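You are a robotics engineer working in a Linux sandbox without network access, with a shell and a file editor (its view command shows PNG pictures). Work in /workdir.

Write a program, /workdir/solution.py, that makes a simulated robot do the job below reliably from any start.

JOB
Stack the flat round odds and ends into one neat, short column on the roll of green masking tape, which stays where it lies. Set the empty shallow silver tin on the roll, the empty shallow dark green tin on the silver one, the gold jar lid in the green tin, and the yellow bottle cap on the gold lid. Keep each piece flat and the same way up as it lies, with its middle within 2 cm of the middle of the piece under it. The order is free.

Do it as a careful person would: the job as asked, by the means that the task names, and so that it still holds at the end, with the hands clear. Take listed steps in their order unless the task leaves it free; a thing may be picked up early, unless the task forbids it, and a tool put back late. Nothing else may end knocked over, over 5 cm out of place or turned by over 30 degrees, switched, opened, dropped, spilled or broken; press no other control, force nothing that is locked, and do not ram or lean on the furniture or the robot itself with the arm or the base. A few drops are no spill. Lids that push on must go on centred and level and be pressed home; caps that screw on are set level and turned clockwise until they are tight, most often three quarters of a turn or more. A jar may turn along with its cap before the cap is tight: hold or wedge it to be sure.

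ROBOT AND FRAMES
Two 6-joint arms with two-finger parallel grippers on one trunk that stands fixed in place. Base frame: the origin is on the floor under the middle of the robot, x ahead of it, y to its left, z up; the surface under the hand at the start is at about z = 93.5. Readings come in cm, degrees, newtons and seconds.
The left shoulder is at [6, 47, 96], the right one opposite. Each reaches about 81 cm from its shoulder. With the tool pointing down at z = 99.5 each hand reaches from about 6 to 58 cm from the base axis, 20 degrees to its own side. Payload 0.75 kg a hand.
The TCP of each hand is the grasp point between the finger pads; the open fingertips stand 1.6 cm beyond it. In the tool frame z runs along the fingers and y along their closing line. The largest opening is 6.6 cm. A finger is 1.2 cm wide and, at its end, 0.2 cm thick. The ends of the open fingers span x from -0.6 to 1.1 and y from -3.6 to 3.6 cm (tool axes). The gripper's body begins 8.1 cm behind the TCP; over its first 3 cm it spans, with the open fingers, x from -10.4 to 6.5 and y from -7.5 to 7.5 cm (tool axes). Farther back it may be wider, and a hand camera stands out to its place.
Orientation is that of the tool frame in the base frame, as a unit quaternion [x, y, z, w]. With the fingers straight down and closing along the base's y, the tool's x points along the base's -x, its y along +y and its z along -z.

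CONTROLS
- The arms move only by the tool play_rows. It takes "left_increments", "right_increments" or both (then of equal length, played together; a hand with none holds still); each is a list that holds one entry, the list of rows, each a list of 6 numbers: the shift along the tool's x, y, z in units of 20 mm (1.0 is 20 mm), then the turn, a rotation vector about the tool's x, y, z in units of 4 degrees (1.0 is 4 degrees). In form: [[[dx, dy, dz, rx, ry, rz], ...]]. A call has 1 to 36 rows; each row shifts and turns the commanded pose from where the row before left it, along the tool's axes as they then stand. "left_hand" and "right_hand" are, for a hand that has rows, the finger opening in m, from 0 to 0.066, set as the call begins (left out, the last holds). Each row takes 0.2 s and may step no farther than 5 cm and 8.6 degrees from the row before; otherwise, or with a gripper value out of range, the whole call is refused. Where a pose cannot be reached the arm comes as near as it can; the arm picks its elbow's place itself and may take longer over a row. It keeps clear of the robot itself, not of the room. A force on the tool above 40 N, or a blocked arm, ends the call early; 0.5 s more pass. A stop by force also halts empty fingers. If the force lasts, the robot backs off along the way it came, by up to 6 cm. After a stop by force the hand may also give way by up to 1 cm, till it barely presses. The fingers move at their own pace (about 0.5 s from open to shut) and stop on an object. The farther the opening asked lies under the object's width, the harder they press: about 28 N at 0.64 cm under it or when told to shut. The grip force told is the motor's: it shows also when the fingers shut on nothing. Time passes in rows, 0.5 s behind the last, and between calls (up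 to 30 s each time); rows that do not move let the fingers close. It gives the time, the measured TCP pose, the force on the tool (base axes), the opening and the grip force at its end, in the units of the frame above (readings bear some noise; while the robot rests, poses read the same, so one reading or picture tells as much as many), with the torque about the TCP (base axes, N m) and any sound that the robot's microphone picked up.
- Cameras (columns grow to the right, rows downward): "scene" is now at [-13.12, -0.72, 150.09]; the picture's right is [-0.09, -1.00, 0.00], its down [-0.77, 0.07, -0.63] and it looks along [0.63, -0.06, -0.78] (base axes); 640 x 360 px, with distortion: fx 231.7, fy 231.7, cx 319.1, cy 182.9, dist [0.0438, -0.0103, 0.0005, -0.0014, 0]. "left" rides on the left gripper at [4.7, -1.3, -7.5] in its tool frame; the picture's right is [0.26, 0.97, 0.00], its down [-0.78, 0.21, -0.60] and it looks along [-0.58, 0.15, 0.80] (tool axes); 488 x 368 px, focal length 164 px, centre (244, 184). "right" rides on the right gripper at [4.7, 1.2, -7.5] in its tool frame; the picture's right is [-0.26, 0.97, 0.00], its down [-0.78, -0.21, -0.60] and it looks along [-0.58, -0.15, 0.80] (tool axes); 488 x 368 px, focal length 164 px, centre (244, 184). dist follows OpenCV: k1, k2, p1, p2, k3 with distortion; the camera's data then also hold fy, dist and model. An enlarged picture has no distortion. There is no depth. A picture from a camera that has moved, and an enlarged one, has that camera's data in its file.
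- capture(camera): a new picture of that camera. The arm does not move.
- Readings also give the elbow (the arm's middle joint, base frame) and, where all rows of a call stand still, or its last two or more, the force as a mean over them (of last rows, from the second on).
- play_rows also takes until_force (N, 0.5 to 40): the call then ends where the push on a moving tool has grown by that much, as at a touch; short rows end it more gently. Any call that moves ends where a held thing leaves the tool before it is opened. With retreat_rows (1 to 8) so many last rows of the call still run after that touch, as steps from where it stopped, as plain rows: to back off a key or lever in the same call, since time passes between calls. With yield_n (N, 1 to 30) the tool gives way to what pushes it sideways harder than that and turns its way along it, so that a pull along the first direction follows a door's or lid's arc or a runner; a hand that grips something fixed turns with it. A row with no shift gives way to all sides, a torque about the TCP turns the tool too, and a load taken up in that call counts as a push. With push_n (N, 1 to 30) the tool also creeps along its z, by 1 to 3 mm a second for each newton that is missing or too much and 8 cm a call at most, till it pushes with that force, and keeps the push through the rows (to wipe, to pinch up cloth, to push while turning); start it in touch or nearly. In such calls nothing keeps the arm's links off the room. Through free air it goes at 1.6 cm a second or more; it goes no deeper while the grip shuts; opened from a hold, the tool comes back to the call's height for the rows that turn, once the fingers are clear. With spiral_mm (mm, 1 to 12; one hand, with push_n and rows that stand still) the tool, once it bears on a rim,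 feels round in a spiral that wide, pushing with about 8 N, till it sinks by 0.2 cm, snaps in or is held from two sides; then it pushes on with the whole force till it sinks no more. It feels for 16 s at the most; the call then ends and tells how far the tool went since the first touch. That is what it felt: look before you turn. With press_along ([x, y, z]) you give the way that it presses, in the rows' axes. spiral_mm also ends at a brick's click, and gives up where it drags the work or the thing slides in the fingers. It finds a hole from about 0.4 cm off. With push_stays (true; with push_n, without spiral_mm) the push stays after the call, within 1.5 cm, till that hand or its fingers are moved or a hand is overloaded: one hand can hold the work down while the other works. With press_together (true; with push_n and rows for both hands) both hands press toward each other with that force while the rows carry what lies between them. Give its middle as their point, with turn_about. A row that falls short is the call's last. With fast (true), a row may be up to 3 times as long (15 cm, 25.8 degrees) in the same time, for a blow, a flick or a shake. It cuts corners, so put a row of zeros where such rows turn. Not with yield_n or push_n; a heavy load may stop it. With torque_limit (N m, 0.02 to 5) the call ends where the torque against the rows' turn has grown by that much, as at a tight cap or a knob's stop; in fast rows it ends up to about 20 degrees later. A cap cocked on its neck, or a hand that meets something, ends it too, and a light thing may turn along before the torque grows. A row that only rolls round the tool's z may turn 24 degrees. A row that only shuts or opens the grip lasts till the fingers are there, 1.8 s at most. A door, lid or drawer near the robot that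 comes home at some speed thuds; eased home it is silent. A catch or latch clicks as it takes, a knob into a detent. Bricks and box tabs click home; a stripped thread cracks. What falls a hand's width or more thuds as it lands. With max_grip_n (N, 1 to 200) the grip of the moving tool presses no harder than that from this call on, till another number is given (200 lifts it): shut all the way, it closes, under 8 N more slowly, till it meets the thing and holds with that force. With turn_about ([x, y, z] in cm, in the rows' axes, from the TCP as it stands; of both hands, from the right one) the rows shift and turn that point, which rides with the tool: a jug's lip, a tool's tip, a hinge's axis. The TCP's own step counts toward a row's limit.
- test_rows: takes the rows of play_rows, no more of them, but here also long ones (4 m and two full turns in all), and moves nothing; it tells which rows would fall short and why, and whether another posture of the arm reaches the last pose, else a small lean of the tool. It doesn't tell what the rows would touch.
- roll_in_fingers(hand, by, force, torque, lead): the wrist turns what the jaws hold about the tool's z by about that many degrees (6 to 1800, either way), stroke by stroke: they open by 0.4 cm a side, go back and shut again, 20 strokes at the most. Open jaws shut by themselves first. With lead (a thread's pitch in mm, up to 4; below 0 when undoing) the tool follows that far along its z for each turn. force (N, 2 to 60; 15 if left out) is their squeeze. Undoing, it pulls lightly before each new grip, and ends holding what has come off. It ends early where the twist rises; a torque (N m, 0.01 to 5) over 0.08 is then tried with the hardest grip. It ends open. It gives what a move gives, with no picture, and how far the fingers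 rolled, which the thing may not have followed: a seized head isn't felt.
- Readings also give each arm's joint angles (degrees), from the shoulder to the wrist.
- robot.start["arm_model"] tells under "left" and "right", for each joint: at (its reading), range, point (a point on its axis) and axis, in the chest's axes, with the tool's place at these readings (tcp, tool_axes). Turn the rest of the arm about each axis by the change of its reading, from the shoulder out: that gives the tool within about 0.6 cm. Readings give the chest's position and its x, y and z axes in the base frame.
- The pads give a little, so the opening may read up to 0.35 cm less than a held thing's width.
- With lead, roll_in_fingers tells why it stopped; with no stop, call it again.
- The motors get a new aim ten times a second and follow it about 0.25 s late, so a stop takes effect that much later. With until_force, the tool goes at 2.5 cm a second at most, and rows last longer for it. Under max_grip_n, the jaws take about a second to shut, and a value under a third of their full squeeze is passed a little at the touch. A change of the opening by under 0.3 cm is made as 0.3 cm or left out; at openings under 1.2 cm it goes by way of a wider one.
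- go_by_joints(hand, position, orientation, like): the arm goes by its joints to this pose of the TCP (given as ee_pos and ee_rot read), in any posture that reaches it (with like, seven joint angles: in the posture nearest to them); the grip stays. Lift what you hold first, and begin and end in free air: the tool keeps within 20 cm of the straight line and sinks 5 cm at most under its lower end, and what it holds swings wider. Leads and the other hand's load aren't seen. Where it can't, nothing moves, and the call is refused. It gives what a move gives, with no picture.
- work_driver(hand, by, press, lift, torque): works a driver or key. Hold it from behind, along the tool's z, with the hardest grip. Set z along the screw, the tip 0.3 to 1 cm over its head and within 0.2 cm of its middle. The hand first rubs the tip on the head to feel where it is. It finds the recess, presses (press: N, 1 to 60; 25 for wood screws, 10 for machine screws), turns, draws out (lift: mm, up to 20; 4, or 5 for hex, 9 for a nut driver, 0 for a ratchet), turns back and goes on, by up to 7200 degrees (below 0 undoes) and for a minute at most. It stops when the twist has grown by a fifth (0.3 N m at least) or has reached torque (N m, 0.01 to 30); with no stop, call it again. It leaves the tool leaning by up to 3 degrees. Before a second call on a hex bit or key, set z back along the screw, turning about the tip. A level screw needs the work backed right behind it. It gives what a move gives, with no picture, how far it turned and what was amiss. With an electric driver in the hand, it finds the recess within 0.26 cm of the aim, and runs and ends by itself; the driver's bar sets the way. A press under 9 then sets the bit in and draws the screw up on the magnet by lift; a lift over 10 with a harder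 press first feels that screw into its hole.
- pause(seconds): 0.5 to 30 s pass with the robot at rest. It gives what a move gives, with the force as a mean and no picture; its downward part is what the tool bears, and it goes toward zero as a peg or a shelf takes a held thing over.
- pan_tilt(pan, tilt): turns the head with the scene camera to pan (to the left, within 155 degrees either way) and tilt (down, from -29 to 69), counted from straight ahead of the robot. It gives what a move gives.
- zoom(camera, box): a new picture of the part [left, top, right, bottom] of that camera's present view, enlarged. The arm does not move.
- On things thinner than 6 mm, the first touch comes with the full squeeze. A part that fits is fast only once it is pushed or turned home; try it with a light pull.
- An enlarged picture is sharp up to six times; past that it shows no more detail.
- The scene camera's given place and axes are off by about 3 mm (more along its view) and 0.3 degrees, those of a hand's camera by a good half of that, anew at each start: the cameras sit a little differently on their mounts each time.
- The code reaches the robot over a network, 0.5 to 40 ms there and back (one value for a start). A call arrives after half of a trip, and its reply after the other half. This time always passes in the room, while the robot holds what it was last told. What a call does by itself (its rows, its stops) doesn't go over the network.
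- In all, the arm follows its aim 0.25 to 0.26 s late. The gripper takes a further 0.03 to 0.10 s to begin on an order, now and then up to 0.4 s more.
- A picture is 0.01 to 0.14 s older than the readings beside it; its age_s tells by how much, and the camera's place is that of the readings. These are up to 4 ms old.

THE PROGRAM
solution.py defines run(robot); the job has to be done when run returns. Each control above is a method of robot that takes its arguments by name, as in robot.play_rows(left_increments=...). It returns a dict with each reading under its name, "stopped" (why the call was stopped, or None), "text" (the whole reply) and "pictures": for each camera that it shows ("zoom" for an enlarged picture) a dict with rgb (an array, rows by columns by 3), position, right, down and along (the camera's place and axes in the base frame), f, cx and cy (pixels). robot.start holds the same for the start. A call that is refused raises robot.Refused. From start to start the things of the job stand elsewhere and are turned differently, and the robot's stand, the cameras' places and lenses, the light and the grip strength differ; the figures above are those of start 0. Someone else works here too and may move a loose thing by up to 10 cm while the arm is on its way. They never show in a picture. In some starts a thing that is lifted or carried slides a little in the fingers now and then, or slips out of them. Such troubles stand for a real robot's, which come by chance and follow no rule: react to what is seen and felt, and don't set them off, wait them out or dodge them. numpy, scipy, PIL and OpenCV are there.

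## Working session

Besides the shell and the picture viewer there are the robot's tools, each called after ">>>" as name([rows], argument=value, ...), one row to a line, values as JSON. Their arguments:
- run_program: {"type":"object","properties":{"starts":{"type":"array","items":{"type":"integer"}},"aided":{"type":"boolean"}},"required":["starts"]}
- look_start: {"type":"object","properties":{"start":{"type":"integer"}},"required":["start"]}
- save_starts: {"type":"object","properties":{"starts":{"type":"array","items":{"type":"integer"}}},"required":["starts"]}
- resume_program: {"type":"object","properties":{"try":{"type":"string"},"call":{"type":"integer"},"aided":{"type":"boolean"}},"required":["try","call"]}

Start 0 reads:
time_s: 0.0
left_ee_pos: [30.27, 18.45, 111.23]
left_ee_rot: [0.001, 1.0, 0.003, -0.003]
left_wrist_force: [-0.2, -0.1, -0.6]
left_moment: [0.02, 0.0, 0.01]
left_grip_width: 6.59
left_grip_force: 0.0
left_joint angles: [49.7, 4.4, 0.0, 74.5, 0.0, 101.6, 49.5]
left_elbow: [11.29, 40.7, 125.49]
right_ee_pos: [28.48, -5.79, 111.03]
right_ee_rot: [0.0, 1.0, -0.005, -0.003]
right_wrist_force: [-0.7, -2.4, 0.2]
right_moment: [0.03, -0.02, -0.01]
right_grip_width: 6.59
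right_grip_force: 0.1
right_joint angles: [61.4, 28.2, 0.0, 39.4, 0.1, 113.0, 61.4]
right_elbow: [15.3, -29.9, 119.59]
chest position: [-0.0, 0.01, 96.0]
chest axes: [[1.0, 0.0, 0.0], [0.0, 1.0, 0.0], [0.0, 0.0, 1.0]]
head pan, tilt: [-5.4, 50.9]
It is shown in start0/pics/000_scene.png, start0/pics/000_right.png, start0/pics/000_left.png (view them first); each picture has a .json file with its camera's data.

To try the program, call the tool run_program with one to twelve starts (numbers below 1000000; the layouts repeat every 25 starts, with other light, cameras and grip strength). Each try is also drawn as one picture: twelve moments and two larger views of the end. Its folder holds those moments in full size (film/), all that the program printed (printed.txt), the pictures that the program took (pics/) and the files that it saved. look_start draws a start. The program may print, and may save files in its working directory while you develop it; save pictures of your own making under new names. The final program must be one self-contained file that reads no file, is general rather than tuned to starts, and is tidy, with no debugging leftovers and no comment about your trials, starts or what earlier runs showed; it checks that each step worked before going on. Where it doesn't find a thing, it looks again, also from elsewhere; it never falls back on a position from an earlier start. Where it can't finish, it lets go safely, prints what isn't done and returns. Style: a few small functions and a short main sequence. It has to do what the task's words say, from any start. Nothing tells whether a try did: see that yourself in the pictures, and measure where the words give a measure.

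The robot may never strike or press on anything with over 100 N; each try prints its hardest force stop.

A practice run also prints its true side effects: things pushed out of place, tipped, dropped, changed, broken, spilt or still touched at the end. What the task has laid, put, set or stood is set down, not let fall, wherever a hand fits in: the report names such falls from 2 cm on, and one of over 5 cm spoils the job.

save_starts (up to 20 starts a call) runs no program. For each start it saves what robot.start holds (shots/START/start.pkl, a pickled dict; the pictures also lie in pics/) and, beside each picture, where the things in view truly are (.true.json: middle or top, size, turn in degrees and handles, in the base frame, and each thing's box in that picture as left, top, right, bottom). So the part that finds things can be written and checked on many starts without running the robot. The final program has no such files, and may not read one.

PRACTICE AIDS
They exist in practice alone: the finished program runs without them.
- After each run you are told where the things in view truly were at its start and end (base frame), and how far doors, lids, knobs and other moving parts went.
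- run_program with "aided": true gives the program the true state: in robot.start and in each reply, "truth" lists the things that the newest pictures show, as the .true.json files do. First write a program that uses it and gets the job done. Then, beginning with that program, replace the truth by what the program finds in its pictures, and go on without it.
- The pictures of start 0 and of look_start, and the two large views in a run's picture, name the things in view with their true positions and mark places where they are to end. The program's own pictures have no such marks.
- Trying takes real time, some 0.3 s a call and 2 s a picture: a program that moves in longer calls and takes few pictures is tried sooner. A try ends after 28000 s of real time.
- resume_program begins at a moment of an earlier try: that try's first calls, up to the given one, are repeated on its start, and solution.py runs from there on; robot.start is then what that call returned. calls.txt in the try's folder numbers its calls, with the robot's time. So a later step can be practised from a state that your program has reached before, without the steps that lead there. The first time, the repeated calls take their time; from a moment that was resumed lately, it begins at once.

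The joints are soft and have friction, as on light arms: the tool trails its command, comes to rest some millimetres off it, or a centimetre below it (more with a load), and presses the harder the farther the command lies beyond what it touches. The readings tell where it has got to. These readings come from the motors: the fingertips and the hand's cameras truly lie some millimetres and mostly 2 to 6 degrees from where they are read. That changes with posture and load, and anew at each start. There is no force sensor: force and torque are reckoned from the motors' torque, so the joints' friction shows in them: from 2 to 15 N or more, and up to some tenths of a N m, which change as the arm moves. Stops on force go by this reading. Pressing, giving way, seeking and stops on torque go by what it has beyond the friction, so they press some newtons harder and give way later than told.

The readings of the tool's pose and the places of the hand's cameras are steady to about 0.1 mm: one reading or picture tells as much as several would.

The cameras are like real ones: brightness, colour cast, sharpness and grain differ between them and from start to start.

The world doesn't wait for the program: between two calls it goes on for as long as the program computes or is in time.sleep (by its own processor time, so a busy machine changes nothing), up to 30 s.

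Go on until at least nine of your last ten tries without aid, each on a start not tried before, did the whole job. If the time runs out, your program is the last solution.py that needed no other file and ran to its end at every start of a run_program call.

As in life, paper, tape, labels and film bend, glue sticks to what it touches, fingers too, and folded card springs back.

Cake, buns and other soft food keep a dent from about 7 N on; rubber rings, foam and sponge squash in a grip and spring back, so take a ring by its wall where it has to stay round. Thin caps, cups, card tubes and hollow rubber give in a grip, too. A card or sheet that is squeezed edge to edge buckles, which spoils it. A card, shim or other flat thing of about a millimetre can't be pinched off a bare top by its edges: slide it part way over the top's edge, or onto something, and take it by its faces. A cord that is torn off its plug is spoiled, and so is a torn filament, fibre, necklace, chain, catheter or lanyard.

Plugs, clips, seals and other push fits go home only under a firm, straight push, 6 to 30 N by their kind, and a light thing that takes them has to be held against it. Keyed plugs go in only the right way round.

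```bash
cd /workdir; ls -laR . | head -50; cat start0/pics/*.json; nproc; free -g; python3 -V; pip list 2>/dev/null
```

```text
.:
total 16
drwxr-xr-x  4 agent agent 4096 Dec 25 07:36 .
drwxr-xr-x 22 root  root  4096 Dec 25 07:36 ..
drwxr-xr-x  2 agent agent 4096 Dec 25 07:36 pics
drwxr-xr-x  3 agent agent 4096 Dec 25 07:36 start0

./pics:
total 8
drwxr-xr-x 2 agent agent 4096 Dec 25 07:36 .
drwxr-xr-x 4 agent agent 4096 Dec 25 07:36 ..

./start0:
total 12
drwxr-xr-x 3 agent agent 4096 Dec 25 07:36 .
drwxr-xr-x 4 agent agent 4096 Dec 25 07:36 ..
drwxr-xr-x 2 agent agent 4096 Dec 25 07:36 pics

./start0/pics:
total 868
drwxr-xr-x 2 agent agent   4096 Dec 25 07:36 .
drwxr-xr-x 3 agent agent   4096 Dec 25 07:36 ..
-rw-r--r-- 1 agent agent    196 Jan  1  1970 000_left.json
-rw-r--r-- 1 agent agent 298452 Jan  1  1970 000_left.png
-rw-r--r-- 1 agent agent    198 Jan  1  1970 000_right.json
-rw-r--r-- 1 agent agent 240545 Jan  1  1970 000_right.png
-rw-r--r-- 1 agent agent    277 Jan  1  1970 000_scene.json
-rw-r--r-- 1 agent agent 325399 Jan  1  1970 000_scene.png
{"position": [25.64, 17.27, 118.75], "right": [-0.2543, 0.9671, 0.0087], "down": [0.7801, 0.1998, 0.5928], "along": [0.5716, 0.1575, -0.8053], "f": 164.5, "cx": 244.0, "cy": 184.0, "age_s": 0.032}{"position": [23.72, -4.55, 118.65], "right": [0.2564, 0.9665, -0.0118], "down": [0.7797, -0.1996, 0.5935], "along": [0.5713, -0.1614, -0.8047], "f": 164.5, "cx": 244.0, "cy": 184.0, "age_s": 0.041}{"position": [-13.12, -0.72, 150.09], "right": [-0.0948, -0.9955, 0.0], "down": [-0.7726, 0.0736, -0.6306], "along": [0.6277, -0.0598, -0.7761], "f": 231.7, "cx": 319.1, "cy": 182.9, "fy": 231.7, "dist": [0.0438, -0.0103, 0.0005, -0.0014, 0], "model": "radial", "age_s": 0.047}2
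               total        used        free      shared  buff/cache   available
Mem:               3           0           3           0           0           3
Swap:              0           0           0
Python 3.13.15
```

View /workdir/start0/pics/000_scene.png

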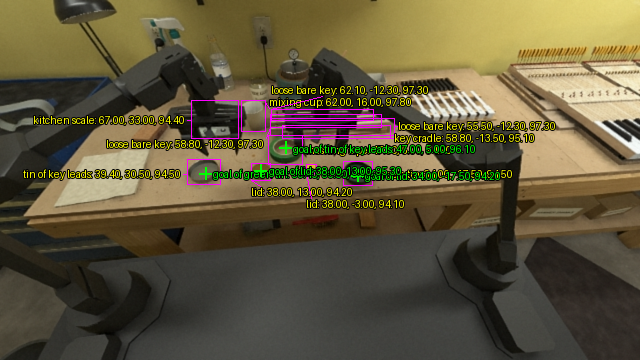

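View /workdir/start0/pics/000_right.png

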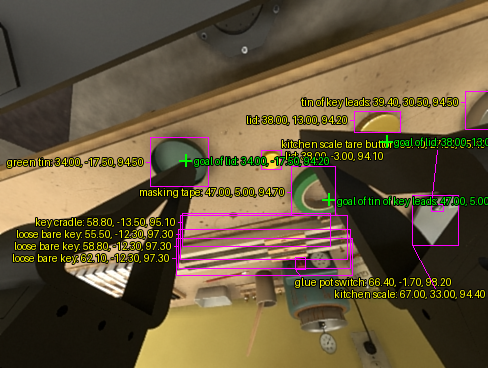

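View /workdir/start0/pics/000_left.png

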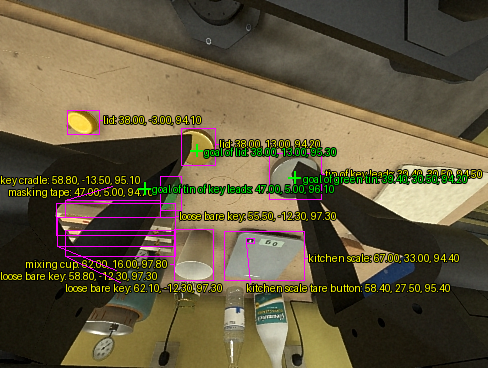

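>>> save_starts(starts=[0,1,2,3,4,5,6,7,8,9,10,11,12,13,14,15,16,17,18,19])

```text
shots/0: start.pkl, pics/000_scene.true.json, pics/000_right.true.json, pics/000_left.true.json
shots/1: start.pkl, pics/000_scene.true.json, pics/000_right.true.json, pics/000_left.true.json
shots/2: start.pkl, pics/000_scene.true.json, pics/000_right.true.json, pics/000_left.true.json
shots/3: start.pkl, pics/000_scene.true.json, pics/000_right.true.json, pics/000_left.true.json
shots/4: start.pkl, pics/000_scene.true.json, pics/000_right.true.json, pics/000_left.true.json
shots/5: start.pkl, pics/000_scene.true.json, pics/000_right.true.json, pics/000_left.true.json
shots/6: start.pkl, pics/000_scene.true.json, pics/000_right.true.json, pics/000_left.true.json
shots/7: start.pkl, pics/000_scene.true.json, pics/000_right.true.json, pics/000_left.true.json
shots/8: start.pkl, pics/000_scene.true.json, pics/000_right.true.json, pics/000_left.true.json
shots/9: start.pkl, pics/000_scene.true.json, pics/000_right.true.json, pics/000_left.true.json
shots/10: start.pkl, pics/000_scene.true.json, pics/000_right.true.json, pics/000_left.true.json
shots/11: start.pkl, pics/000_scene.true.json, pics/000_right.true.json, pics/000_left.true.json
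shots/12: start.pkl, pics/000_scene.true.json, pics/000_right.true.json, pics/000_left.true.json
shots/13: start.pkl, pics/000_scene.true.json, pics/000_right.true.json, pics/000_left.true.json
shots/14: start.pkl, pics/000_scene.true.json, pics/000_right.true.json, pics/000_left.true.json
shots/15: start.pkl, pics/000_scene.true.json, pics/000_right.true.json, pics/000_left.true.json
shots/16: start.pkl, pics/000_scene.true.json, pics/000_right.true.json, pics/000_left.true.json
shots/17: start.pkl, pics/000_scene.true.json, pics/000_right.true.json, pics/000_left.true.json
shots/18: start.pkl, pics/000_scene.true.json, pics/000_right.true.json, pics/000_left.true.json
shots/19: start.pkl, pics/000_scene.true.json, pics/000_right.true.json, pics/000_left.true.json
```

>>> save_starts(starts=[20,21,22,23,24,25,26,27,28,29,30,31,32,33,34,35,36,37,38,39])

```text
shots/20: start.pkl, pics/000_scene.true.json, pics/000_right.true.json, pics/000_left.true.json
shots/21: start.pkl, pics/000_scene.true.json, pics/000_right.true.json, pics/000_left.true.json
shots/22: start.pkl, pics/000_scene.true.json, pics/000_right.true.json, pics/000_left.true.json
shots/23: start.pkl, pics/000_scene.true.json, pics/000_right.true.json, pics/000_left.true.json
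shots/24: start.pkl, pics/000_scene.true.json, pics/000_right.true.json, pics/000_left.true.json
shots/25: start.pkl, pics/000_scene.true.json, pics/000_right.true.json, pics/000_left.true.json
shots/26: start.pkl, pics/000_scene.true.json, pics/000_right.true.json, pics/000_left.true.json
shots/27: start.pkl, pics/000_scene.true.json, pics/000_right.true.json, pics/000_left.true.json
shots/28: start.pkl, pics/000_scene.true.json, pics/000_right.true.json, pics/000_left.true.json
shots/29: start.pkl, pics/000_scene.true.json, pics/000_right.true.json, pics/000_left.true.json
shots/30: start.pkl, pics/000_scene.true.json, pics/000_right.true.json, pics/000_left.true.json
shots/31: start.pkl, pics/000_scene.true.json, pics/000_right.true.json, pics/000_left.true.json
shots/32: start.pkl, pics/000_scene.true.json, pics/000_right.true.json, pics/000_left.true.json
shots/33: start.pkl, pics/000_scene.true.json, pics/000_right.true.json, pics/000_left.true.json
shots/34: start.pkl, pics/000_scene.true.json, pics/000_right.true.json, pics/000_left.true.json
shots/35: start.pkl, pics/000_scene.true.json, pics/000_right.true.json, pics/000_left.true.json
shots/36: start.pkl, pics/000_scene.true.json, pics/000_right.true.json, pics/000_left.true.json
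shots/37: start.pkl, pics/000_scene.true.json, pics/000_right.true.json, pics/000_left.true.json
shots/38: start.pkl, pics/000_scene.true.json, pics/000_right.true.json, pics/000_left.true.json
shots/39: start.pkl, pics/000_scene.true.json, pics/000_right.true.json, pics/000_left.true.json
```

```bash
cd /workdir; ls -R shots/0; cat shots/0/pics/000_scene.true.json; python3 -c "
import pickle
s=pickle.load(open('shots/0/start.pkl','rb'))
for k,v in s.items():
    if k=='pictures':
        for c,p in v.items():
            print(c,{a:(b if a!='rgb' else b.shape) for a,b in p.items()})
    else: print(k,repr(v))
"; python3 -c "
import cv2,scipy,numpy,PIL;print(cv2.__version__,scipy.__version__,numpy.__version__,PIL.__version__)
import importlib
for m in ['matplotlib','sklearn','skimage','torch','mujoco','numba']:
    try: importlib.import_module(m); print(m,'ok')
    except Exception as e: print(m,'no')
"
```

```text
shots/0:
pics
start.pkl

shots/0/pics:
000_left.json
000_left.png
000_left.true.json
000_right.json
000_right.png
000_right.true.json
000_scene.json
000_scene.png
000_scene.true.json
{"time_s": 0.0, "things": [{"name": "tin of key leads", "centre": [39.4, 30.5, 94.5], "size": [8.8, 8.8, 2.0], "yaw": 86.0, "tilt": 0, "foot_top_z": [93.5, 95.5], "box": [187, 159, 220, 184]}, {"name": "masking tape", "centre": [47.0, 5.0, 94.7], "size": [11.2, 11.2, 2.5], "yaw": -90.0, "tilt": 0, "foot_top_z": [93.5, 96.0], "box": [268, 135, 302, 164]}, {"name": "green tin", "centre": [34.0, -17.5, 94.5], "size": [8.8, 8.8, 2.0], "yaw": -65.0, "tilt": 0, "foot_top_z": [93.5, 95.5], "box": [343, 161, 372, 185]}, {"name": "lid", "centre": [38.0, 13.0, 94.2], "size": [5.8, 5.7, 1.5], "yaw": -90.0, "tilt": 0, "foot_top_z": [93.5, 95.0], "box": [251, 163, 270, 180]}, {"name": "lid",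 "centre": [38.0, -3.0, 94.1], "size": [3.2, 3.2, 1.3], "yaw": -90.0, "tilt": 0, "foot_top_z": [93.5, 94.8], "box": [306, 164, 316, 173]}, {"name": "loose bare key", "centre": [55.5, -12.3, 97.3], "size": [45.0, 2.3, 3.7], "yaw": -90.0, "tilt": 0, "foot_top_z": [95.5, 99.2], "box": [270, 118, 394, 135]}, {"name": "kitchen scale tare button", "centre": [58.4, 27.5, 95.4], "handles": [[58.4, 27.5, 95.6]], "moves": "slides", "axis": [0.0, 0.0, -1.0], "now": -0.0, "shut_open": [0.0, 0.2]}, {"name": "mixing cup", "centre": [62.0, 16.0, 97.8], "size": [7.8, 7.6, 8.5], "yaw": -90.0, "tilt": 0, "foot_top_z": [93.5, 102.0], "box": [241, 100, 265, 131]}, {"name": "loose bare key", "centre": [58.8, -12.3, 97.3], "size": [45.0, 2.3, 3.7], "yaw": -90.0, "tilt": 0, "foot_top_z": [95.5, 99.2], "box": [270, 114, 381, 127]}, {"name": "key cradle", "centre": [58.8, -13.5, 95.1], "size": [40.0, 10.6, 3.2], "yaw": -90.0, "tilt": 0, "foot_top_z": [93.5, 96.7], "box": [282, 125, 390, 138]}, {"name": "loose bare key", "centre": [62.1, -12.3, 97.3], "size": [45.0, 2.3, 3.7], "yaw": -90.0, "tilt": 0, "foot_top_z": [95.5, 99.2], "box": [271, 109, 373, 120]}, {"name": "glue pot switch", "centre": [66.4, -1.7, 98.2], "handles": [[66.0, -1.7, 98.1]], "moves": "turns", "axis": [0.0, 1.0, 0.0], "pivot": [66.7, -1.7, 98.3], "now": -14.0, "shut_open": [-14.0, 14.0]}, {"name": "kitchen scale", "centre": [67.0, 33.0, 94.4], "size": [17.0, 22.0, 1.8], "yaw": -90.0, "tilt": 0, "foot_top_z": [93.5, 95.3], "box": [191, 100, 238, 138]}]}stopped None
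text 'time_s: 0.0\nleft_ee_pos: [30.27, 18.45, 111.23]\nleft_ee_rot: [0.001, 1.0, 0.003, -0.003]\nleft_wrist_force: [-0.2, -0.1, -0.6]\nleft_moment: [0.02, 0.0, 0.01]\nleft_grip_width: 6.59\nleft_grip_force: 0.0\nleft_joint angles: [49.7, 4.4, 0.0, 74.5, 0.0, 101.6, 49.5]\nleft_elbow: [11.29, 40.7, 125.49]\nright_ee_pos: [28.48, -5.79, 111.03]\nright_ee_rot: [0.0, 1.0, -0.005, -0.003]\nright_wrist_force: [-0.7, -2.4, 0.2]\nright_moment: [0.03, -0.02, -0.01]\nright_grip_width: 6.59\nright_grip_force: 0.1\nright_joint angles: [61.4, 28.2, 0.0, 39.4, 0.1, 113.0, 61.4]\nright_elbow: [15.3, -29.9, 119.59]\nchest position: [-0.0, 0.01, 96.0]\nchest axes: [[1.0, 0.0, 0.0], [0.0, 1.0, 0.0], [0.0, 0.0, 1.0]]\nhead pan, tilt: [-5.4, 50.9]'
time_s 0.0
left_ee_pos [30.27, 18.45, 111.23]
left_ee_rot [0.001, 1.0, 0.003, -0.003]
left_wrist_force [-0.2, -0.1, -0.6]
left_moment [0.02, 0.0, 0.01]
left_grip_width 6.59
left_grip_force 0.0
left_joint angles [49.7, 4.4, 0.0, 74.5, 0.0, 101.6, 49.5]
left_elbow [11.29, 40.7, 125.49]
right_ee_pos [28.48, -5.79, 111.03]
right_ee_rot [0.0, 1.0, -0.005, -0.003]
right_wrist_force [-0.7, -2.4, 0.2]
right_moment [0.03, -0.02, -0.01]
right_grip_width 6.59
right_grip_force 0.1
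right_joint angles [61.4, 28.2, 0.0, 39.4, 0.1, 113.0, 61.4]
right_elbow [15.3, -29.9, 119.59]
chest position [-0.0, 0.01, 96.0]
chest axes [[1.0, 0.0, 0.0], [0.0, 1.0, 0.0], [0.0, 0.0, 1.0]]
head pan, tilt [-5.4, 50.9]
scene {'position': array([-13.12,  -0.72, 150.09]), 'right': array([-0.0948, -0.9955,  0.    ]), 'down': array([-0.7726,  0.0736, -0.6306]), 'along': array([ 0.6277, -0.0598, -0.7761]), 'f': 231.7, 'cx': 319.1, 'cy': 182.9, 'fy': 231.7, 'dist': array([ 0.0438, -0.0103,  0.0005, -0.0014,  0.    ]), 'model': 'radial', 'age_s': 0.047, 'rgb': (360, 640, 3)}
right {'position': array([ 23.72,  -4.55, 118.65]), 'right': array([ 0.2564,  0.9665, -0.0118]), 'down': array([ 0.7797, -0.1996,  0.5935]), 'along': array([ 0.5713, -0.1614, -0.8047]), 'f': 164.5, 'cx': 244.0, 'cy': 184.0, 'age_s': 0.041, 'rgb': (368, 488, 3)}
left {'position': array([ 25.64,  17.27, 118.75]), 'right': array([-0.2543,  0.9671,  0.0087]), 'down': array([0.7801, 0.1998, 0.5928]), 'along': array([ 0.5716,  0.1575, -0.8053]), 'f': 164.5, 'cx': 244.0, 'cy': 184.0, 'age_s': 0.032, 'rgb': (368, 488, 3)}
arm_model {'left': {'at': [49.65, 4.39, 0.0, 74.55, 0.02, 101.62, 49.53], 'range': [[-175.0, 175.0], [-104.0, 70.0], [0.0, 0.0], [2.0, 178.0], [-175.0, 175.0], [-105.0, 126.0], [-175.0, 175.0]], 'point': [[6.0, 47.0, -4.8], [6.0, 47.0, 0.0], [6.0, 47.0, 0.0], [11.33, 40.73, 29.46], [24.04, 25.77, 33.29], [30.39, 18.29, 35.21], [30.32, 18.36, 24.74]], 'axis': [[0.0, 0.0, -1.0], [0.7621, 0.6474, 0.0], [0.0, 0.0, 0.0], [0.7621, 0.6474, 0.0], [-0.6354, 0.748, -0.1919], [0.7622, 0.6474, -0.0004], [0.0066, -0.0072, 1.0]], 'slides': [False, False, False, False, False, False, False], 'tcp': [30.27, 18.43, 15.24], 'tool_axes': [[-1.0, 0.0014, 0.0059], [0.0014, 1.0, 0.0072], [-0.0058, 0.0072, -1.0]]}, 'right':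 {'at': [61.38, 28.23, 0.0, 39.45, 0.08, 113.03, 61.35], 'range': [[-175.0, 175.0], [-104.0, 70.0], [0.0, 0.0], [2.0, 178.0], [-175.0, 175.0], [-105.0, 126.0], [-175.0, 175.0]], 'point': [[6.0, -47.0, -4.81], [6.0, -47.0, 0.0], [6.0, -47.0, 0.0], [15.31, -29.94, 23.62], [24.17, -13.7, 31.21], [28.6, -5.58, 35.01], [28.53, -5.69, 24.54]], 'axis': [[0.0, 0.0, 1.0], [-0.8778, 0.479, 0.0], [0.0, 0.0, 0.0], [-0.8778, 0.479, 0.0], [0.4431, 0.812, 0.3799], [-0.8781, 0.4786, 0.0013], [-0.007, -0.0102, -0.9999]], 'slides': [False, False, False, False, False, False, False], 'tcp': [28.47, -5.78, 15.04], 'tool_axes': [[-1.0, -0.0002, 0.0062], [-0.0003, 0.9999, -0.0102], [-0.0062, -0.0102, -0.9999]]}}
4.12.0 1.16.1 2.3.5 12.3.0
matplotlib no
sklearn no
skimage no
torch no
mujoco ok
numba no
```

```bash
cd /workdir; cat > summ.py <<'E'
import json,pickle,numpy as np
for s in range(40):
    t={}
    for c in ['scene','left','right']:
        for th in json.load(open(f'shots/{s}/pics/000_{c}.true.json'))['things']:
            t[(th['name'],tuple(th['centre']))]=th
    st=pickle.load(open(f'shots/{s}/start.pkl','rb'))
    print(s,st['left_ee_pos'],st['right_ee_pos'],st['head pan, tilt'],st['pictures']['scene']['position'],st['pictures']['scene']['f'], st['chest position'])
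    print('   ',' | '.join(f"{th['name'][:5]} {th['centre']} {th.get('size')}" for th in t.values() if th['name'] in('tin of key leads','masking tape','green tin','lid')))
    print('      ',sorted(set(th['name'] for th in t.values())-{'tin of key leads','masking tape','green tin','lid'}))
E
python3 summ.py
```

```text
0 [30.27, 18.45, 111.23] [28.48, -5.79, 111.03] [-5.4, 50.9] [-13.12  -0.72 150.09] 231.7 [-0.0, 0.01, 96.0]
    tin o [39.4, 30.5, 94.5] [8.8, 8.8, 2.0] | maski [47.0, 5.0, 94.7] [11.2, 11.2, 2.5] | green [34.0, -17.5, 94.5] [8.8, 8.8, 2.0] | lid [38.0, 13.0, 94.2] [5.8, 5.7, 1.5] | lid [38.0, -3.0, 94.1] [3.2, 3.2, 1.3]
       ['glue pot switch', 'key cradle', 'kitchen scale', 'kitchen scale tare button', 'loose bare key', 'mixing cup']
1 [28.85, 30.37, 118.75] [30.04, -46.98, 115.86] [26.6, 47.8] [-13.64   3.53 150.51] 282.8 [0.01, 0.01, 96.02]
    tin o [39.7, 41.0, 94.5] [8.8, 8.8, 2.0] | maski [47.0, 15.0, 94.7] [11.2, 11.2, 2.5] | green [33.7, -5.6, 94.5] [8.8, 8.8, 2.0] | lid [38.0, 23.0, 94.2] [5.8, 5.7, 1.5] | lid [38.0, 7.0, 94.1] [3.2, 3.2, 1.3]
       ['keytop rack', 'mixing cup', 'white keytop']
2 [29.81, 19.06, 111.17] [27.53, -9.24, 111.08] [11.8, 44.2] [-12.68   1.68 151.02] 282.9 [0.0, 0.02, 96.0]
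    tin o [42.4, 31.8, 94.5] [8.8, 8.8, 2.0] | maski [47.0, 5.0, 94.7] [11.2, 11.2, 2.5] | green [43.7, -17.5, 94.5] [8.8, 8.8, 2.0] | lid [38.0, 13.0, 94.2] [5.8, 5.7, 1.5] | lid [38.0, -3.0, 94.1] [3.2, 3.2, 1.3]
       ['glue pot switch', 'key cradle', 'kitchen scale', 'kitchen scale tare button', 'loose bare key', 'mixing cup']
3 [23.58, 78.39, 110.51] [30.07, -47.05, 115.84] [9.2, 32.4] [-11.87   1.42 152.8 ] 216.2 [0.01, -0.0, 95.99]
    tin o [48.6, 39.7, 94.5] [8.8, 8.8, 2.0] | maski [47.0, 15.0, 94.7] [11.2, 11.2, 2.5] | green [45.5, -14.8, 94.5] [8.8, 8.8, 2.0] | lid [38.0, 23.0, 94.2] [5.8, 5.7, 1.5] | lid [38.0, 7.0, 94.1] [3.2, 3.2, 1.3]
       ['keytop rack', 'polishing rag', 'white keytop']
4 [27.67, 8.72, 113.19] [26.07, -12.61, 114.19] [17.9, 57.8] [-14.12   2.13 149.22] 239.7 [0.0, 0.0, 96.0]
    tin o [44.5, 18.9, 94.5] [8.8, 8.8, 2.0] | maski [42.0, 0.0, 94.7] [11.2, 11.2, 2.5] | green [27.1, -18.5, 94.5] [8.8, 8.8, 2.0] | lid [33.0, 8.0, 94.2] [5.8, 5.7, 1.5] | lid [33.0, -8.0, 94.1] [3.2, 3.2, 1.3]
       ['glue pot switch', 'key cradle', 'kitchen scale', 'kitchen scale tare button', 'loose bare key', 'mixing cup']
5 [40.28, 42.77, 111.19] [30.06, -47.01, 115.81] [36.5, 48.6] [-14.41   4.65 150.41] 222.4 [-0.0, -0.0, 95.99]
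    tin o [34.3, 42.6, 94.5] [8.8, 8.8, 2.0] | maski [42.0, 15.0, 94.7] [11.2, 11.2, 2.5] | green [30.8, -3.6, 94.5] [8.8, 8.8, 2.0] | lid [33.0, 23.0, 94.2] [5.8, 5.7, 1.5] | lid [33.0, 7.0, 94.1] [3.2, 3.2, 1.3]
       ['kitchen scale', 'kitchen scale tare button', 'mixing cup', 'polishing rag', 'sanding block', 'white keytop']
6 [33.29, 71.29, 109.58] [25.86, -13.03, 111.19] [-9.6, 40.8] [-12.38  -1.41 151.52] 273.7 [0.03, -0.01, 96.02]
    tin o [47.8, 21.6, 94.5] [8.8, 8.8, 2.0] | maski [52.0, 0.0, 94.7] [11.2, 11.2, 2.5] | green [48.1, -26.5, 94.5] [8.8, 8.8, 2.0] | lid [43.0, 8.0, 94.2] [5.8, 5.7, 1.5] | lid [43.0, -8.0, 94.1] [3.2, 3.2, 1.3]
       ['key cradle', 'loose bare key', 'polishing rag', 'safety goggles', 'sanding block']
7 [28.88, 3.47, 110.99] [38.28, -33.92, 111.18] [-17.1, 41.7] [-12.69  -2.46 151.38] 239.7 [-0.01, 0.01, 96.0]
    tin o [43.9, 15.5, 94.5] [8.8, 8.8, 2.0] | maski [47.0, -15.0, 94.7] [11.2, 11.2, 2.5] | green [37.4, -33.2, 94.5] [8.8, 8.8, 2.0] | lid [38.0, -7.0, 94.2] [5.8, 5.7, 1.5] | lid [38.0, -23.0, 94.1] [3.2, 3.2, 1.3]
       ['electric glue pot', 'glue pot liner', 'glue pot switch', 'key cradle', 'kitchen scale tare button', 'loose bare key', 'mixing cup', 'polishing rag', 'white keytop']
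8 [31.44, 27.6, 113.49] [30.04, -47.01, 115.83] [15.1, 32.6] [-12.07   2.32 152.76] 290.9 [0.0, 0.0, 96.01]
    tin o [46.5, 44.8, 94.5] [8.8, 8.8, 2.0] | maski [52.0, 15.0, 94.7] [11.2, 11.2, 2.5] | green [51.8, -8.3, 94.5] [8.8, 8.8, 2.0] | lid [43.0, 23.0, 94.2] [5.8, 5.7, 1.5] | lid [43.0, 7.0, 94.1] [3.2, 3.2, 1.3]
       ['mixing cup', 'white keytop']
9 [33.43, 71.22, 110.18] [31.06, -16.98, 111.16] [2.5, 34.4] [-11.87   0.38 152.48] 270.4 [-0.0, -0.01, 96.0]
    tin o [51.5, 21.6, 94.5] [8.8, 8.8, 2.0] | maski [52.0, 0.0, 94.7] [11.2, 11.2, 2.5] | green [43.0, -27.4, 94.5] [8.8, 8.8, 2.0] | lid [43.0, 8.0, 94.2] [5.8, 5.7, 1.5] | lid [43.0, -8.0, 94.1] [3.2, 3.2, 1.3]
       ['glue pot switch', 'key cradle', 'loose bare key', 'polishing rag', 'safety goggles', 'sanding block']
10 [31.24, 73.49, 110.08] [27.49, -9.15, 111.04] [-14.1, 43.0] [-12.66  -2.02 151.19] 253.6 [0.02, -0.01, 95.99]
    tin o [48.8, 23.5, 94.5] [8.8, 8.8, 2.0] | maski [47.0, 5.0, 94.7] [11.2, 11.2, 2.5] | green [44.0, -25.0, 94.5] [8.8, 8.8, 2.0] | lid [38.0, 13.0, 94.2] [5.8, 5.7, 1.5] | lid [38.0, -3.0, 94.1] [3.2, 3.2, 1.3]
       ['glue pot switch', 'key cradle', 'loose bare key', 'mixing cup', 'polishing rag', 'safety goggles', 'sanding block']
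11 [26.99, 10.72, 111.1] [30.18, -18.59, 111.2] [-10.4, 51.2] [-13.24  -1.37 150.06] 236.5 [0.0, -0.01, 96.0]
    tin o [33.4, 19.1, 94.5] [8.8, 8.8, 2.0] | maski [42.0, 0.0, 94.7] [11.2, 11.2, 2.5] | green [39.1, -28.9, 94.5] [8.8, 8.8, 2.0] | lid [33.0, 8.0, 94.2] [5.8, 5.7, 1.5] | lid [33.0, -8.0, 94.1] [3.2, 3.2, 1.3]
       ['electric glue pot', 'glue pot switch', 'jar of glue pearls', 'key cradle', 'kitchen scale', 'kitchen scale tare button', 'loose bare key', 'mixing cup', 'white keytop']
12 [31.3, 27.83, 116.29] [30.05, -47.03, 115.8] [21.6, 49.7] [-13.52   2.85 150.25] 236.8 [-0.02, 0.0, 95.99]
    tin o [49.0, 30.1, 94.5] [8.8, 8.8, 2.0] | maski [47.0, 15.0, 94.7] [11.2, 11.2, 2.5] | green [37.6, -13.0, 94.5] [8.8, 8.8, 2.0] | lid [38.0, 23.0, 94.2] [5.8, 5.7, 1.5] | lid [38.0, 7.0, 94.1] [3.2, 3.2, 1.3]
       ['keytop rack', 'mixing cup', 'white keytop']
13 [31.2, 16.79, 111.12] [26.79, -11.24, 114.42] [9.3, 42.6] [-12.49   1.36 151.25] 237.8 [0.01, -0.01, 96.01]
    tin o [38.9, 27.2, 94.5] [8.8, 8.8, 2.0] | maski [42.0, 0.0, 94.7] [11.2, 11.2, 2.5] | green [33.7, -21.6, 94.5] [8.8, 8.8, 2.0] | lid [33.0, 8.0, 94.2] [5.8, 5.7, 1.5] | lid [33.0, -8.0, 94.1] [3.2, 3.2, 1.3]
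       ['glue pot switch', 'jar of glue pearls', 'key cradle', 'kitchen scale', 'kitchen scale tare button', 'loose bare key', 'mixing cup', 'polishing rag', 'sanding block']
14 [30.88, 28.22, 111.23] [30.11, -46.98, 115.79] [6.4, 55.5] [-13.59   0.8  149.5 ] 254.4 [0.0, 0.01, 96.0]
    tin o [45.1, 35.4, 94.5] [8.8, 8.8, 2.0] | maski [47.0, 15.0, 94.7] [11.2, 11.2, 2.5] | green [37.8, -12.4, 94.5] [8.8, 8.8, 2.0] | lid [38.0, 23.0, 94.2] [5.8, 5.7, 1.5] | lid [38.0, 7.0, 94.1] [3.2, 3.2, 1.3]
       ['keytop rack', 'kitchen scale tare button', 'mixing cup', 'white keytop']
15 [32.37, 72.39, 109.77] [25.85, -13.09, 114.13] [-6.9, 32.8] [-11.84  -1.06 152.72] 275.8 [0.01, -0.0, 96.02]
    tin o [44.2, 24.4, 94.5] [8.8, 8.8, 2.0] | maski [52.0, 0.0, 94.7] [11.2, 11.2, 2.5] | green [52.1, -20.2, 94.5] [8.8, 8.8, 2.0] | lid [43.0, 8.0, 94.2] [5.8, 5.7, 1.5] | lid [43.0, -8.0, 94.1] [3.2, 3.2, 1.3]
       ['key cradle', 'loose bare key', 'polishing rag', 'safety goggles', 'sanding block']
16 [29.87, 19.04, 111.18] [27.18, -10.15, 111.14] [-4.2, 47.6] [-12.81  -0.58 150.53] 260.7 [-0.01, -0.01, 96.01]
    tin o [40.3, 32.2, 94.5] [8.8, 8.8, 2.0] | maski [47.0, 5.0, 94.7] [11.2, 11.2, 2.5] | green [34.5, -21.6, 94.5] [8.8, 8.8, 2.0] | lid [38.0, 13.0, 94.2] [5.8, 5.7, 1.5] | lid [38.0, -3.0, 94.1] [3.2, 3.2, 1.3]
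       ['glue pot switch', 'key cradle', 'kitchen scale', 'kitchen scale tare button', 'loose bare key', 'mixing cup']
17 [35.06, 40.72, 113.85] [30.06, -47.04, 115.83] [25.0, 40.8] [-13.04   3.57 151.52] 282.4 [-0.0, 0.03, 95.99]
    tin o [35.4, 43.6, 94.5] [8.8, 8.8, 2.0] | maski [47.0, 20.0, 94.7] [11.2, 11.2, 2.5] | green [32.9, 2.7, 94.5] [8.8, 8.8, 2.0] | lid [38.0, 28.0, 94.2] [5.8, 5.7, 1.5] | lid [38.0, 12.0, 94.1] [3.2, 3.2, 1.3]
       ['kitchen scale', 'kitchen scale tare button', 'mixing cup', 'polishing rag', 'white keytop']
18 [36.3, 40.5, 111.25] [30.06, -46.99, 115.81] [24.4, 42.8] [-13.14   3.43 151.22] 285.7 [0.01, -0.0, 96.0]
    tin o [44.5, 45.6, 94.5] [8.8, 8.8, 2.0] | maski [47.0, 15.0, 94.7] [11.2, 11.2, 2.5] | green [42.8, -10.6, 94.5] [8.8, 8.8, 2.0] | lid [38.0, 23.0, 94.2] [5.8, 5.7, 1.5] | lid [38.0, 7.0, 94.1] [3.2, 3.2, 1.3]
       ['kitchen scale', 'kitchen scale tare button', 'mixing cup', 'polishing rag', 'sanding block', 'white keytop']
19 [30.26, 18.44, 111.15] [26.82, -10.97, 111.1] [20.1, 49.1] [-13.39   2.67 150.34] 217.1 [-0.0, 0.0, 95.99]
    tin o [42.7, 31.4, 94.5] [8.8, 8.8, 2.0] | maski [42.0, 0.0, 94.7] [11.2, 11.2, 2.5] | green [35.1, -21.3, 94.5] [8.8, 8.8, 2.0] | lid [33.0, 8.0, 94.2] [5.8, 5.7, 1.5] | lid [33.0, -8.0, 94.1] [3.2, 3.2, 1.3]
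       ['glue pot switch', 'jar of glue pearls', 'key cradle', 'kitchen scale', 'kitchen scale tare button', 'loose bare key', 'mixing cup', 'polishing rag', 'sanding block']
20 [30.38, 18.32, 111.19] [26.39, -12.17, 111.1] [17.1, 45.8] [-12.98   2.38 150.8 ] 254.2 [0.01, -0.0, 96.01]
    tin o [38.4, 28.8, 94.5] [8.8, 8.8, 2.0] | maski [42.0, 0.0, 94.7] [11.2, 11.2, 2.5] | green [37.4, -18.9, 94.5] [8.8, 8.8, 2.0] | lid [33.0, 8.0, 94.2] [5.8, 5.7, 1.5] | lid [33.0, -8.0, 94.1] [3.2, 3.2, 1.3]
       ['glue pot switch', 'key cradle', 'kitchen scale', 'kitchen scale tare button', 'loose bare key', 'mixing cup', 'polishing rag', 'sanding block']
21 [29.87, 19.14, 111.21] [28.2, -6.76, 111.04] [6.0, 45.8] [-12.68   0.84 150.8 ] 254.2 [0.01, -0.01, 96.0]
    tin o [44.7, 28.7, 94.5] [8.8, 8.8, 2.0] | maski [47.0, 5.0, 94.7] [11.2, 11.2, 2.5] | green [44.3, -13.6, 94.5] [8.8, 8.8, 2.0] | lid [38.0, 13.0, 94.2] [5.8, 5.7, 1.5] | lid [38.0, -3.0, 94.1] [3.2, 3.2, 1.3]
       ['glue pot switch', 'jar of glue pearls', 'key cradle', 'kitchen scale', 'kitchen scale tare button', 'loose bare key', 'mixing cup']
22 [26.53, 11.83, 114.32] [26.37, -12.14, 111.11] [9.2, 42.7] [-12.5    1.34 151.23] 290.4 [-0.01, -0.01, 96.0]
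    tin o [35.3, 23.7, 94.5] [8.8, 8.8, 2.0] | maski [42.0, 0.0, 94.7] [11.2, 11.2, 2.5] | green [28.1, -20.6, 94.5] [8.8, 8.8, 2.0] | lid [33.0, 8.0, 94.2] [5.8, 5.7, 1.5] | lid [33.0, -8.0, 94.1] [3.2, 3.2, 1.3]
       ['glue pot switch', 'jar of glue pearls', 'key cradle', 'kitchen scale', 'kitchen scale tare button', 'loose bare key', 'mixing cup']
23 [30.93, 28.23, 114.09] [30.05, -47.03, 115.87] [12.9, 34.7] [-12.1    1.98 152.44] 243.9 [0.01, 0.01, 96.02]
    tin o [33.7, 37.0, 94.5] [8.8, 8.8, 2.0] | maski [47.0, 20.0, 94.7] [11.2, 11.2, 2.5] | green [46.3, -5.9, 94.5] [8.8, 8.8, 2.0] | lid [38.0, 28.0, 94.2] [5.8, 5.7, 1.5] | lid [38.0, 12.0, 94.1] [3.2, 3.2, 1.3]
       ['kitchen scale tare button', 'loose bare key', 'mixing cup', 'white keytop']
24 [27.6, 8.9, 111.04] [26.0, -12.9, 114.29] [-6.0, 55.2] [-13.55  -0.75 149.54] 295.7 [-0.0, 0.01, 96.0]
    tin o [34.6, 28.7, 94.5] [8.8, 8.8, 2.0] | maski [42.0, 0.0, 94.7] [11.2, 11.2, 2.5] | green [32.6, -27.5, 94.5] [8.8, 8.8, 2.0] | lid [33.0, 8.0, 94.2] [5.8, 5.7, 1.5] | lid [33.0, -8.0, 94.1] [3.2, 3.2, 1.3]
       ['glue pot switch', 'jar of glue pearls', 'key cradle', 'kitchen scale', 'kitchen scale tare button', 'loose bare key', 'mixing cup']
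25 [25.85, 13.1, 113.72] [27.81, -8.24, 111.06] [20.3, 38.4] [-12.63   2.98 151.86] 225.1 [-0.01, -0.01, 95.99]
    tin o [39.4, 30.5, 94.5] [8.8, 8.8, 2.0] | maski [47.0, 5.0, 94.7] [11.2, 11.2, 2.5] | green [34.0, -17.5, 94.5] [8.8, 8.8, 2.0] | lid [38.0, 13.0, 94.2] [5.8, 5.7, 1.5] | lid [38.0, -3.0, 94.1] [3.2, 3.2, 1.3]
       ['glue pot switch', 'key cradle', 'kitchen scale tare button', 'loose bare key', 'mixing cup']
26 [34.85, 33.83, 111.23] [30.04, -46.97, 115.85] [14.5, 56.3] [-13.85   1.78 149.4 ] 219.5 [0.0, -0.01, 96.01]
    tin o [39.7, 41.0, 94.5] [8.8, 8.8, 2.0] | maski [47.0, 15.0, 94.7] [11.2, 11.2, 2.5] | green [33.7, -5.6, 94.5] [8.8, 8.8, 2.0] | lid [38.0, 23.0, 94.2] [5.8, 5.7, 1.5] | lid [38.0, 7.0, 94.1] [3.2, 3.2, 1.3]
       ['kitchen scale', 'kitchen scale tare button', 'mixing cup', 'polishing rag', 'white keytop']
27 [30.68, 17.65, 111.14] [27.82, -8.21, 111.07] [-0.9, 47.0] [-1.2740e+01 -1.3000e-01  1.5062e+02] 300.8 [0.0, 0.01, 96.01]
    tin o [42.4, 31.8, 94.5] [8.8, 8.8, 2.0] | maski [47.0, 5.0, 94.7] [11.2, 11.2, 2.5] | green [43.7, -17.5, 94.5] [8.8, 8.8, 2.0] | lid [38.0, 13.0, 94.2] [5.8, 5.7, 1.5] | lid [38.0, -3.0, 94.1] [3.2, 3.2, 1.3]
       ['glue pot switch', 'key cradle', 'kitchen scale', 'kitchen scale tare button', 'loose bare key', 'mixing cup']
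28 [23.58, 78.37, 110.49] [28.78, -3.8, 111.13] [13.2, 46.7] [-12.92   1.83 150.66] 226.7 [-0.0, 0.01, 96.0]
    tin o [48.6, 39.7, 94.5] [8.8, 8.8, 2.0] | maski [47.0, 15.0, 94.7] [11.2, 11.2, 2.5] | green [45.5, -14.8, 94.5] [8.8, 8.8, 2.0] | lid [38.0, 23.0, 94.2] [5.8, 5.7, 1.5] | lid [38.0, 7.0, 94.1] [3.2, 3.2, 1.3]
       ['glue pot switch', 'key cradle', 'loose bare key', 'polishing rag', 'sanding block']
29 [32.75, 71.96, 109.59] [26.34, -12.15, 111.17] [-11.5, 43.8] [-12.64  -1.64 151.07] 251.3 [-0.01, 0.0, 96.0]
    tin o [44.5, 18.9, 94.5] [8.8, 8.8, 2.0] | maski [42.0, 0.0, 94.7] [11.2, 11.2, 2.5] | green [27.1, -18.5, 94.5] [8.8, 8.8, 2.0] | lid [33.0, 8.0, 94.2] [5.8, 5.7, 1.5] | lid [33.0, -8.0, 94.1] [3.2, 3.2, 1.3]
       ['glue pot switch', 'key cradle', 'loose bare key', 'mixing cup', 'polishing rag', 'safety goggles', 'sanding block']
30 [40.16, 37.95, 111.17] [30.05, -47.01, 115.82] [31.9, 51.7] [-14.3    3.98 149.99] 300.1 [-0.0, 0.01, 96.0]
    tin o [34.3, 42.6, 94.5] [8.8, 8.8, 2.0] | maski [42.0, 15.0, 94.7] [11.2, 11.2, 2.5] | green [30.8, -3.6, 94.5] [8.8, 8.8, 2.0] | lid [33.0, 23.0, 94.2] [5.8, 5.7, 1.5] | lid [33.0, 7.0, 94.1] [3.2, 3.2, 1.3]
       ['kitchen scale', 'kitchen scale tare button', 'mixing cup', 'polishing rag', 'sanding block', 'white keytop']
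31 [33.3, 71.27, 109.55] [31.0, -17.07, 111.24] [5.4, 37.1] [-12.06   0.82 152.06] 240.5 [-0.0, 0.03, 96.0]
    tin o [47.8, 21.6, 94.5] [8.8, 8.8, 2.0] | maski [52.0, 0.0, 94.7] [11.2, 11.2, 2.5] | green [48.1, -26.5, 94.5] [8.8, 8.8, 2.0] | lid [43.0, 8.0, 94.2] [5.8, 5.7, 1.5] | lid [43.0, -8.0, 94.1] [3.2, 3.2, 1.3]
       ['glue pot switch', 'key cradle', 'loose bare key', 'polishing rag', 'safety goggles', 'sanding block']
32 [39.66, 46.95, 110.63] [32.96, -25.85, 111.15] [-15.3, 50.7] [-13.34  -2.01 150.12] 288.5 [0.0, 0.0, 95.99]
    tin o [43.9, 15.5, 94.5] [8.8, 8.8, 2.0] | maski [47.0, -15.0, 94.7] [11.2, 11.2, 2.5] | green [37.4, -33.2, 94.5] [8.8, 8.8, 2.0] | lid [38.0, -7.0, 94.2] [5.8, 5.7, 1.5] | lid [38.0, -23.0, 94.1] [3.2, 3.2, 1.3]
       ['desk lamp', 'glue pot switch', 'key cradle', 'kitchen scale tare button', 'loose bare key', 'mixing cup', 'polishing rag', 'safety goggles', 'sanding block']
33 [30.87, 28.25, 115.51] [28.74, -4.09, 111.0] [10.2, 34.6] [-12.01   1.57 152.45] 224.3 [-0.01, 0.0, 96.01]
    tin o [46.5, 44.8, 94.5] [8.8, 8.8, 2.0] | maski [52.0, 15.0, 94.7] [11.2, 11.2, 2.5] | green [51.8, -8.3, 94.5] [8.8, 8.8, 2.0] | lid [43.0, 23.0, 94.2] [5.8, 5.7, 1.5] | lid [43.0, 7.0, 94.1] [3.2, 3.2, 1.3]
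       ['key cradle', 'loose bare key', 'mixing cup']
34 [33.46, 71.2, 110.21] [27.44, -9.27, 111.09] [2.2, 46.2] [-12.68   0.31 150.73] 224.3 [-0.0, 0.02, 95.98]
    tin o [51.5, 21.6, 94.5] [8.8, 8.8, 2.0] | maski [52.0, 0.0, 94.7] [11.2, 11.2, 2.5] | green [43.0, -27.4, 94.5] [8.8, 8.8, 2.0] | lid [43.0, 8.0, 94.2] [5.8, 5.7, 1.5] | lid [43.0, -8.0, 94.1] [3.2, 3.2, 1.3]
       ['key cradle', 'loose bare key', 'polishing rag', 'safety goggles', 'sanding block']
35 [30.86, 17.5, 111.16] [27.01, -10.48, 111.03] [6.3, 35.9] [-11.99   0.96 152.25] 263.1 [0.02, 0.02, 96.01]
    tin o [48.8, 23.5, 94.5] [8.8, 8.8, 2.0] | maski [47.0, 5.0, 94.7] [11.2, 11.2, 2.5] | green [44.0, -25.0, 94.5] [8.8, 8.8, 2.0] | lid [38.0, 13.0, 94.2] [5.8, 5.7, 1.5] | lid [38.0, -3.0, 94.1] [3.2, 3.2, 1.3]
       ['glue pot switch', 'jar of glue pearls', 'key cradle', 'kitchen scale', 'kitchen scale tare button', 'loose bare key', 'mixing cup']
36 [27.59, 9.12, 111.11] [26.57, -11.6, 114.05] [1.8, 42.8] [-12.4    0.27 151.22] 296.7 [0.01, 0.0, 96.0]
    tin o [33.4, 19.1, 94.5] [8.8, 8.8, 2.0] | maski [42.0, 0.0, 94.7] [11.2, 11.2, 2.5] | green [39.1, -28.9, 94.5] [8.8, 8.8, 2.0] | lid [33.0, 8.0, 94.2] [5.8, 5.7, 1.5] | lid [33.0, -8.0, 94.1] [3.2, 3.2, 1.3]
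       ['glue pot switch', 'jar of glue pearls', 'key cradle', 'kitchen scale', 'kitchen scale tare button', 'loose bare key', 'mixing cup']
37 [24.34, 77.92, 110.53] [28.85, -3.36, 110.97] [15.7, 39.3] [-12.47   2.31 151.73] 229.6 [-0.0, 0.0, 96.01]
    tin o [49.0, 30.1, 94.5] [8.8, 8.8, 2.0] | maski [47.0, 15.0, 94.7] [11.2, 11.2, 2.5] | green [37.6, -13.0, 94.5] [8.8, 8.8, 2.0] | lid [38.0, 23.0, 94.2] [5.8, 5.7, 1.5] | lid [38.0, 7.0, 94.1] [3.2, 3.2, 1.3]
       ['glue pot switch', 'key cradle', 'loose bare key', 'polishing rag', 'sanding block']
38 [26.18, 12.51, 111.14] [27.37, -9.53, 111.15] [2.9, 43.2] [-12.44   0.42 151.16] 239.8 [0.02, 0.01, 96.01]
    tin o [38.9, 27.2, 94.5] [8.8, 8.8, 2.0] | maski [42.0, 0.0, 94.7] [11.2, 11.2, 2.5] | green [33.7, -21.6, 94.5] [8.8, 8.8, 2.0] | lid [33.0, 8.0, 94.2] [5.8, 5.7, 1.5] | lid [33.0, -8.0, 94.1] [3.2, 3.2, 1.3]
       ['electric glue pot', 'glue pot switch', 'jar of glue pearls', 'key cradle', 'kitchen scale', 'kitchen scale tare button', 'loose bare key', 'mixing cup']
39 [29.3, 29.85, 118.42] [28.83, -3.32, 110.93] [4.0, 49.4] [-12.97   0.55 150.3 ] 271.5 [-0.01, 0.0, 96.0]
    tin o [45.1, 35.4, 94.5] [8.8, 8.8, 2.0] | maski [47.0, 15.0, 94.7] [11.2, 11.2, 2.5] | green [37.8, -12.4, 94.5] [8.8, 8.8, 2.0] | lid [38.0, 23.0, 94.2] [5.8, 5.7, 1.5] | lid [38.0, 7.0, 94.1] [3.2, 3.2, 1.3]
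       ['glue pot switch', 'key cradle', 'loose bare key', 'mixing cup']
```

```bash
cd /workdir; mkdir -p view; cat > mont.py <<'E'
import sys,cv2,numpy as np
def mont(ims,cols):
    h=max(i.shape[0] for i in ims);w=max(i.shape[1] for i in ims)
    rows=(len(ims)+cols-1)//cols
    o=np.zeros((rows*h,cols*w,3),np.uint8)
    for k,i in enumerate(ims):
        o[k//cols*h:k//cols*h+i.shape[0],k%cols*w:k%cols*w+i.shape[1]]=i
    return o
if __name__=='__main__':
    out=sys.argv[1];cols=int(sys.argv[2])
    ims=[]
    for f in sys.argv[3:]:
        i=cv2.imread(f);cv2.putText(i,f[-34:],(3,12),0,0.4,(255,255,255),1);ims.append(i)
    cv2.imwrite(out,mont(ims,cols))
E
python3 mont.py view/a.png 3 shots/{0,1,2,3,4,5,6,7,8,9,10,11}/pics/000_scene.png;python3 mont.py view/b.png 3 shots/{12,13,14,15,16,17,18,19,20,21,22,23}/pics/000_scene.png
```

```text
(no output)
```

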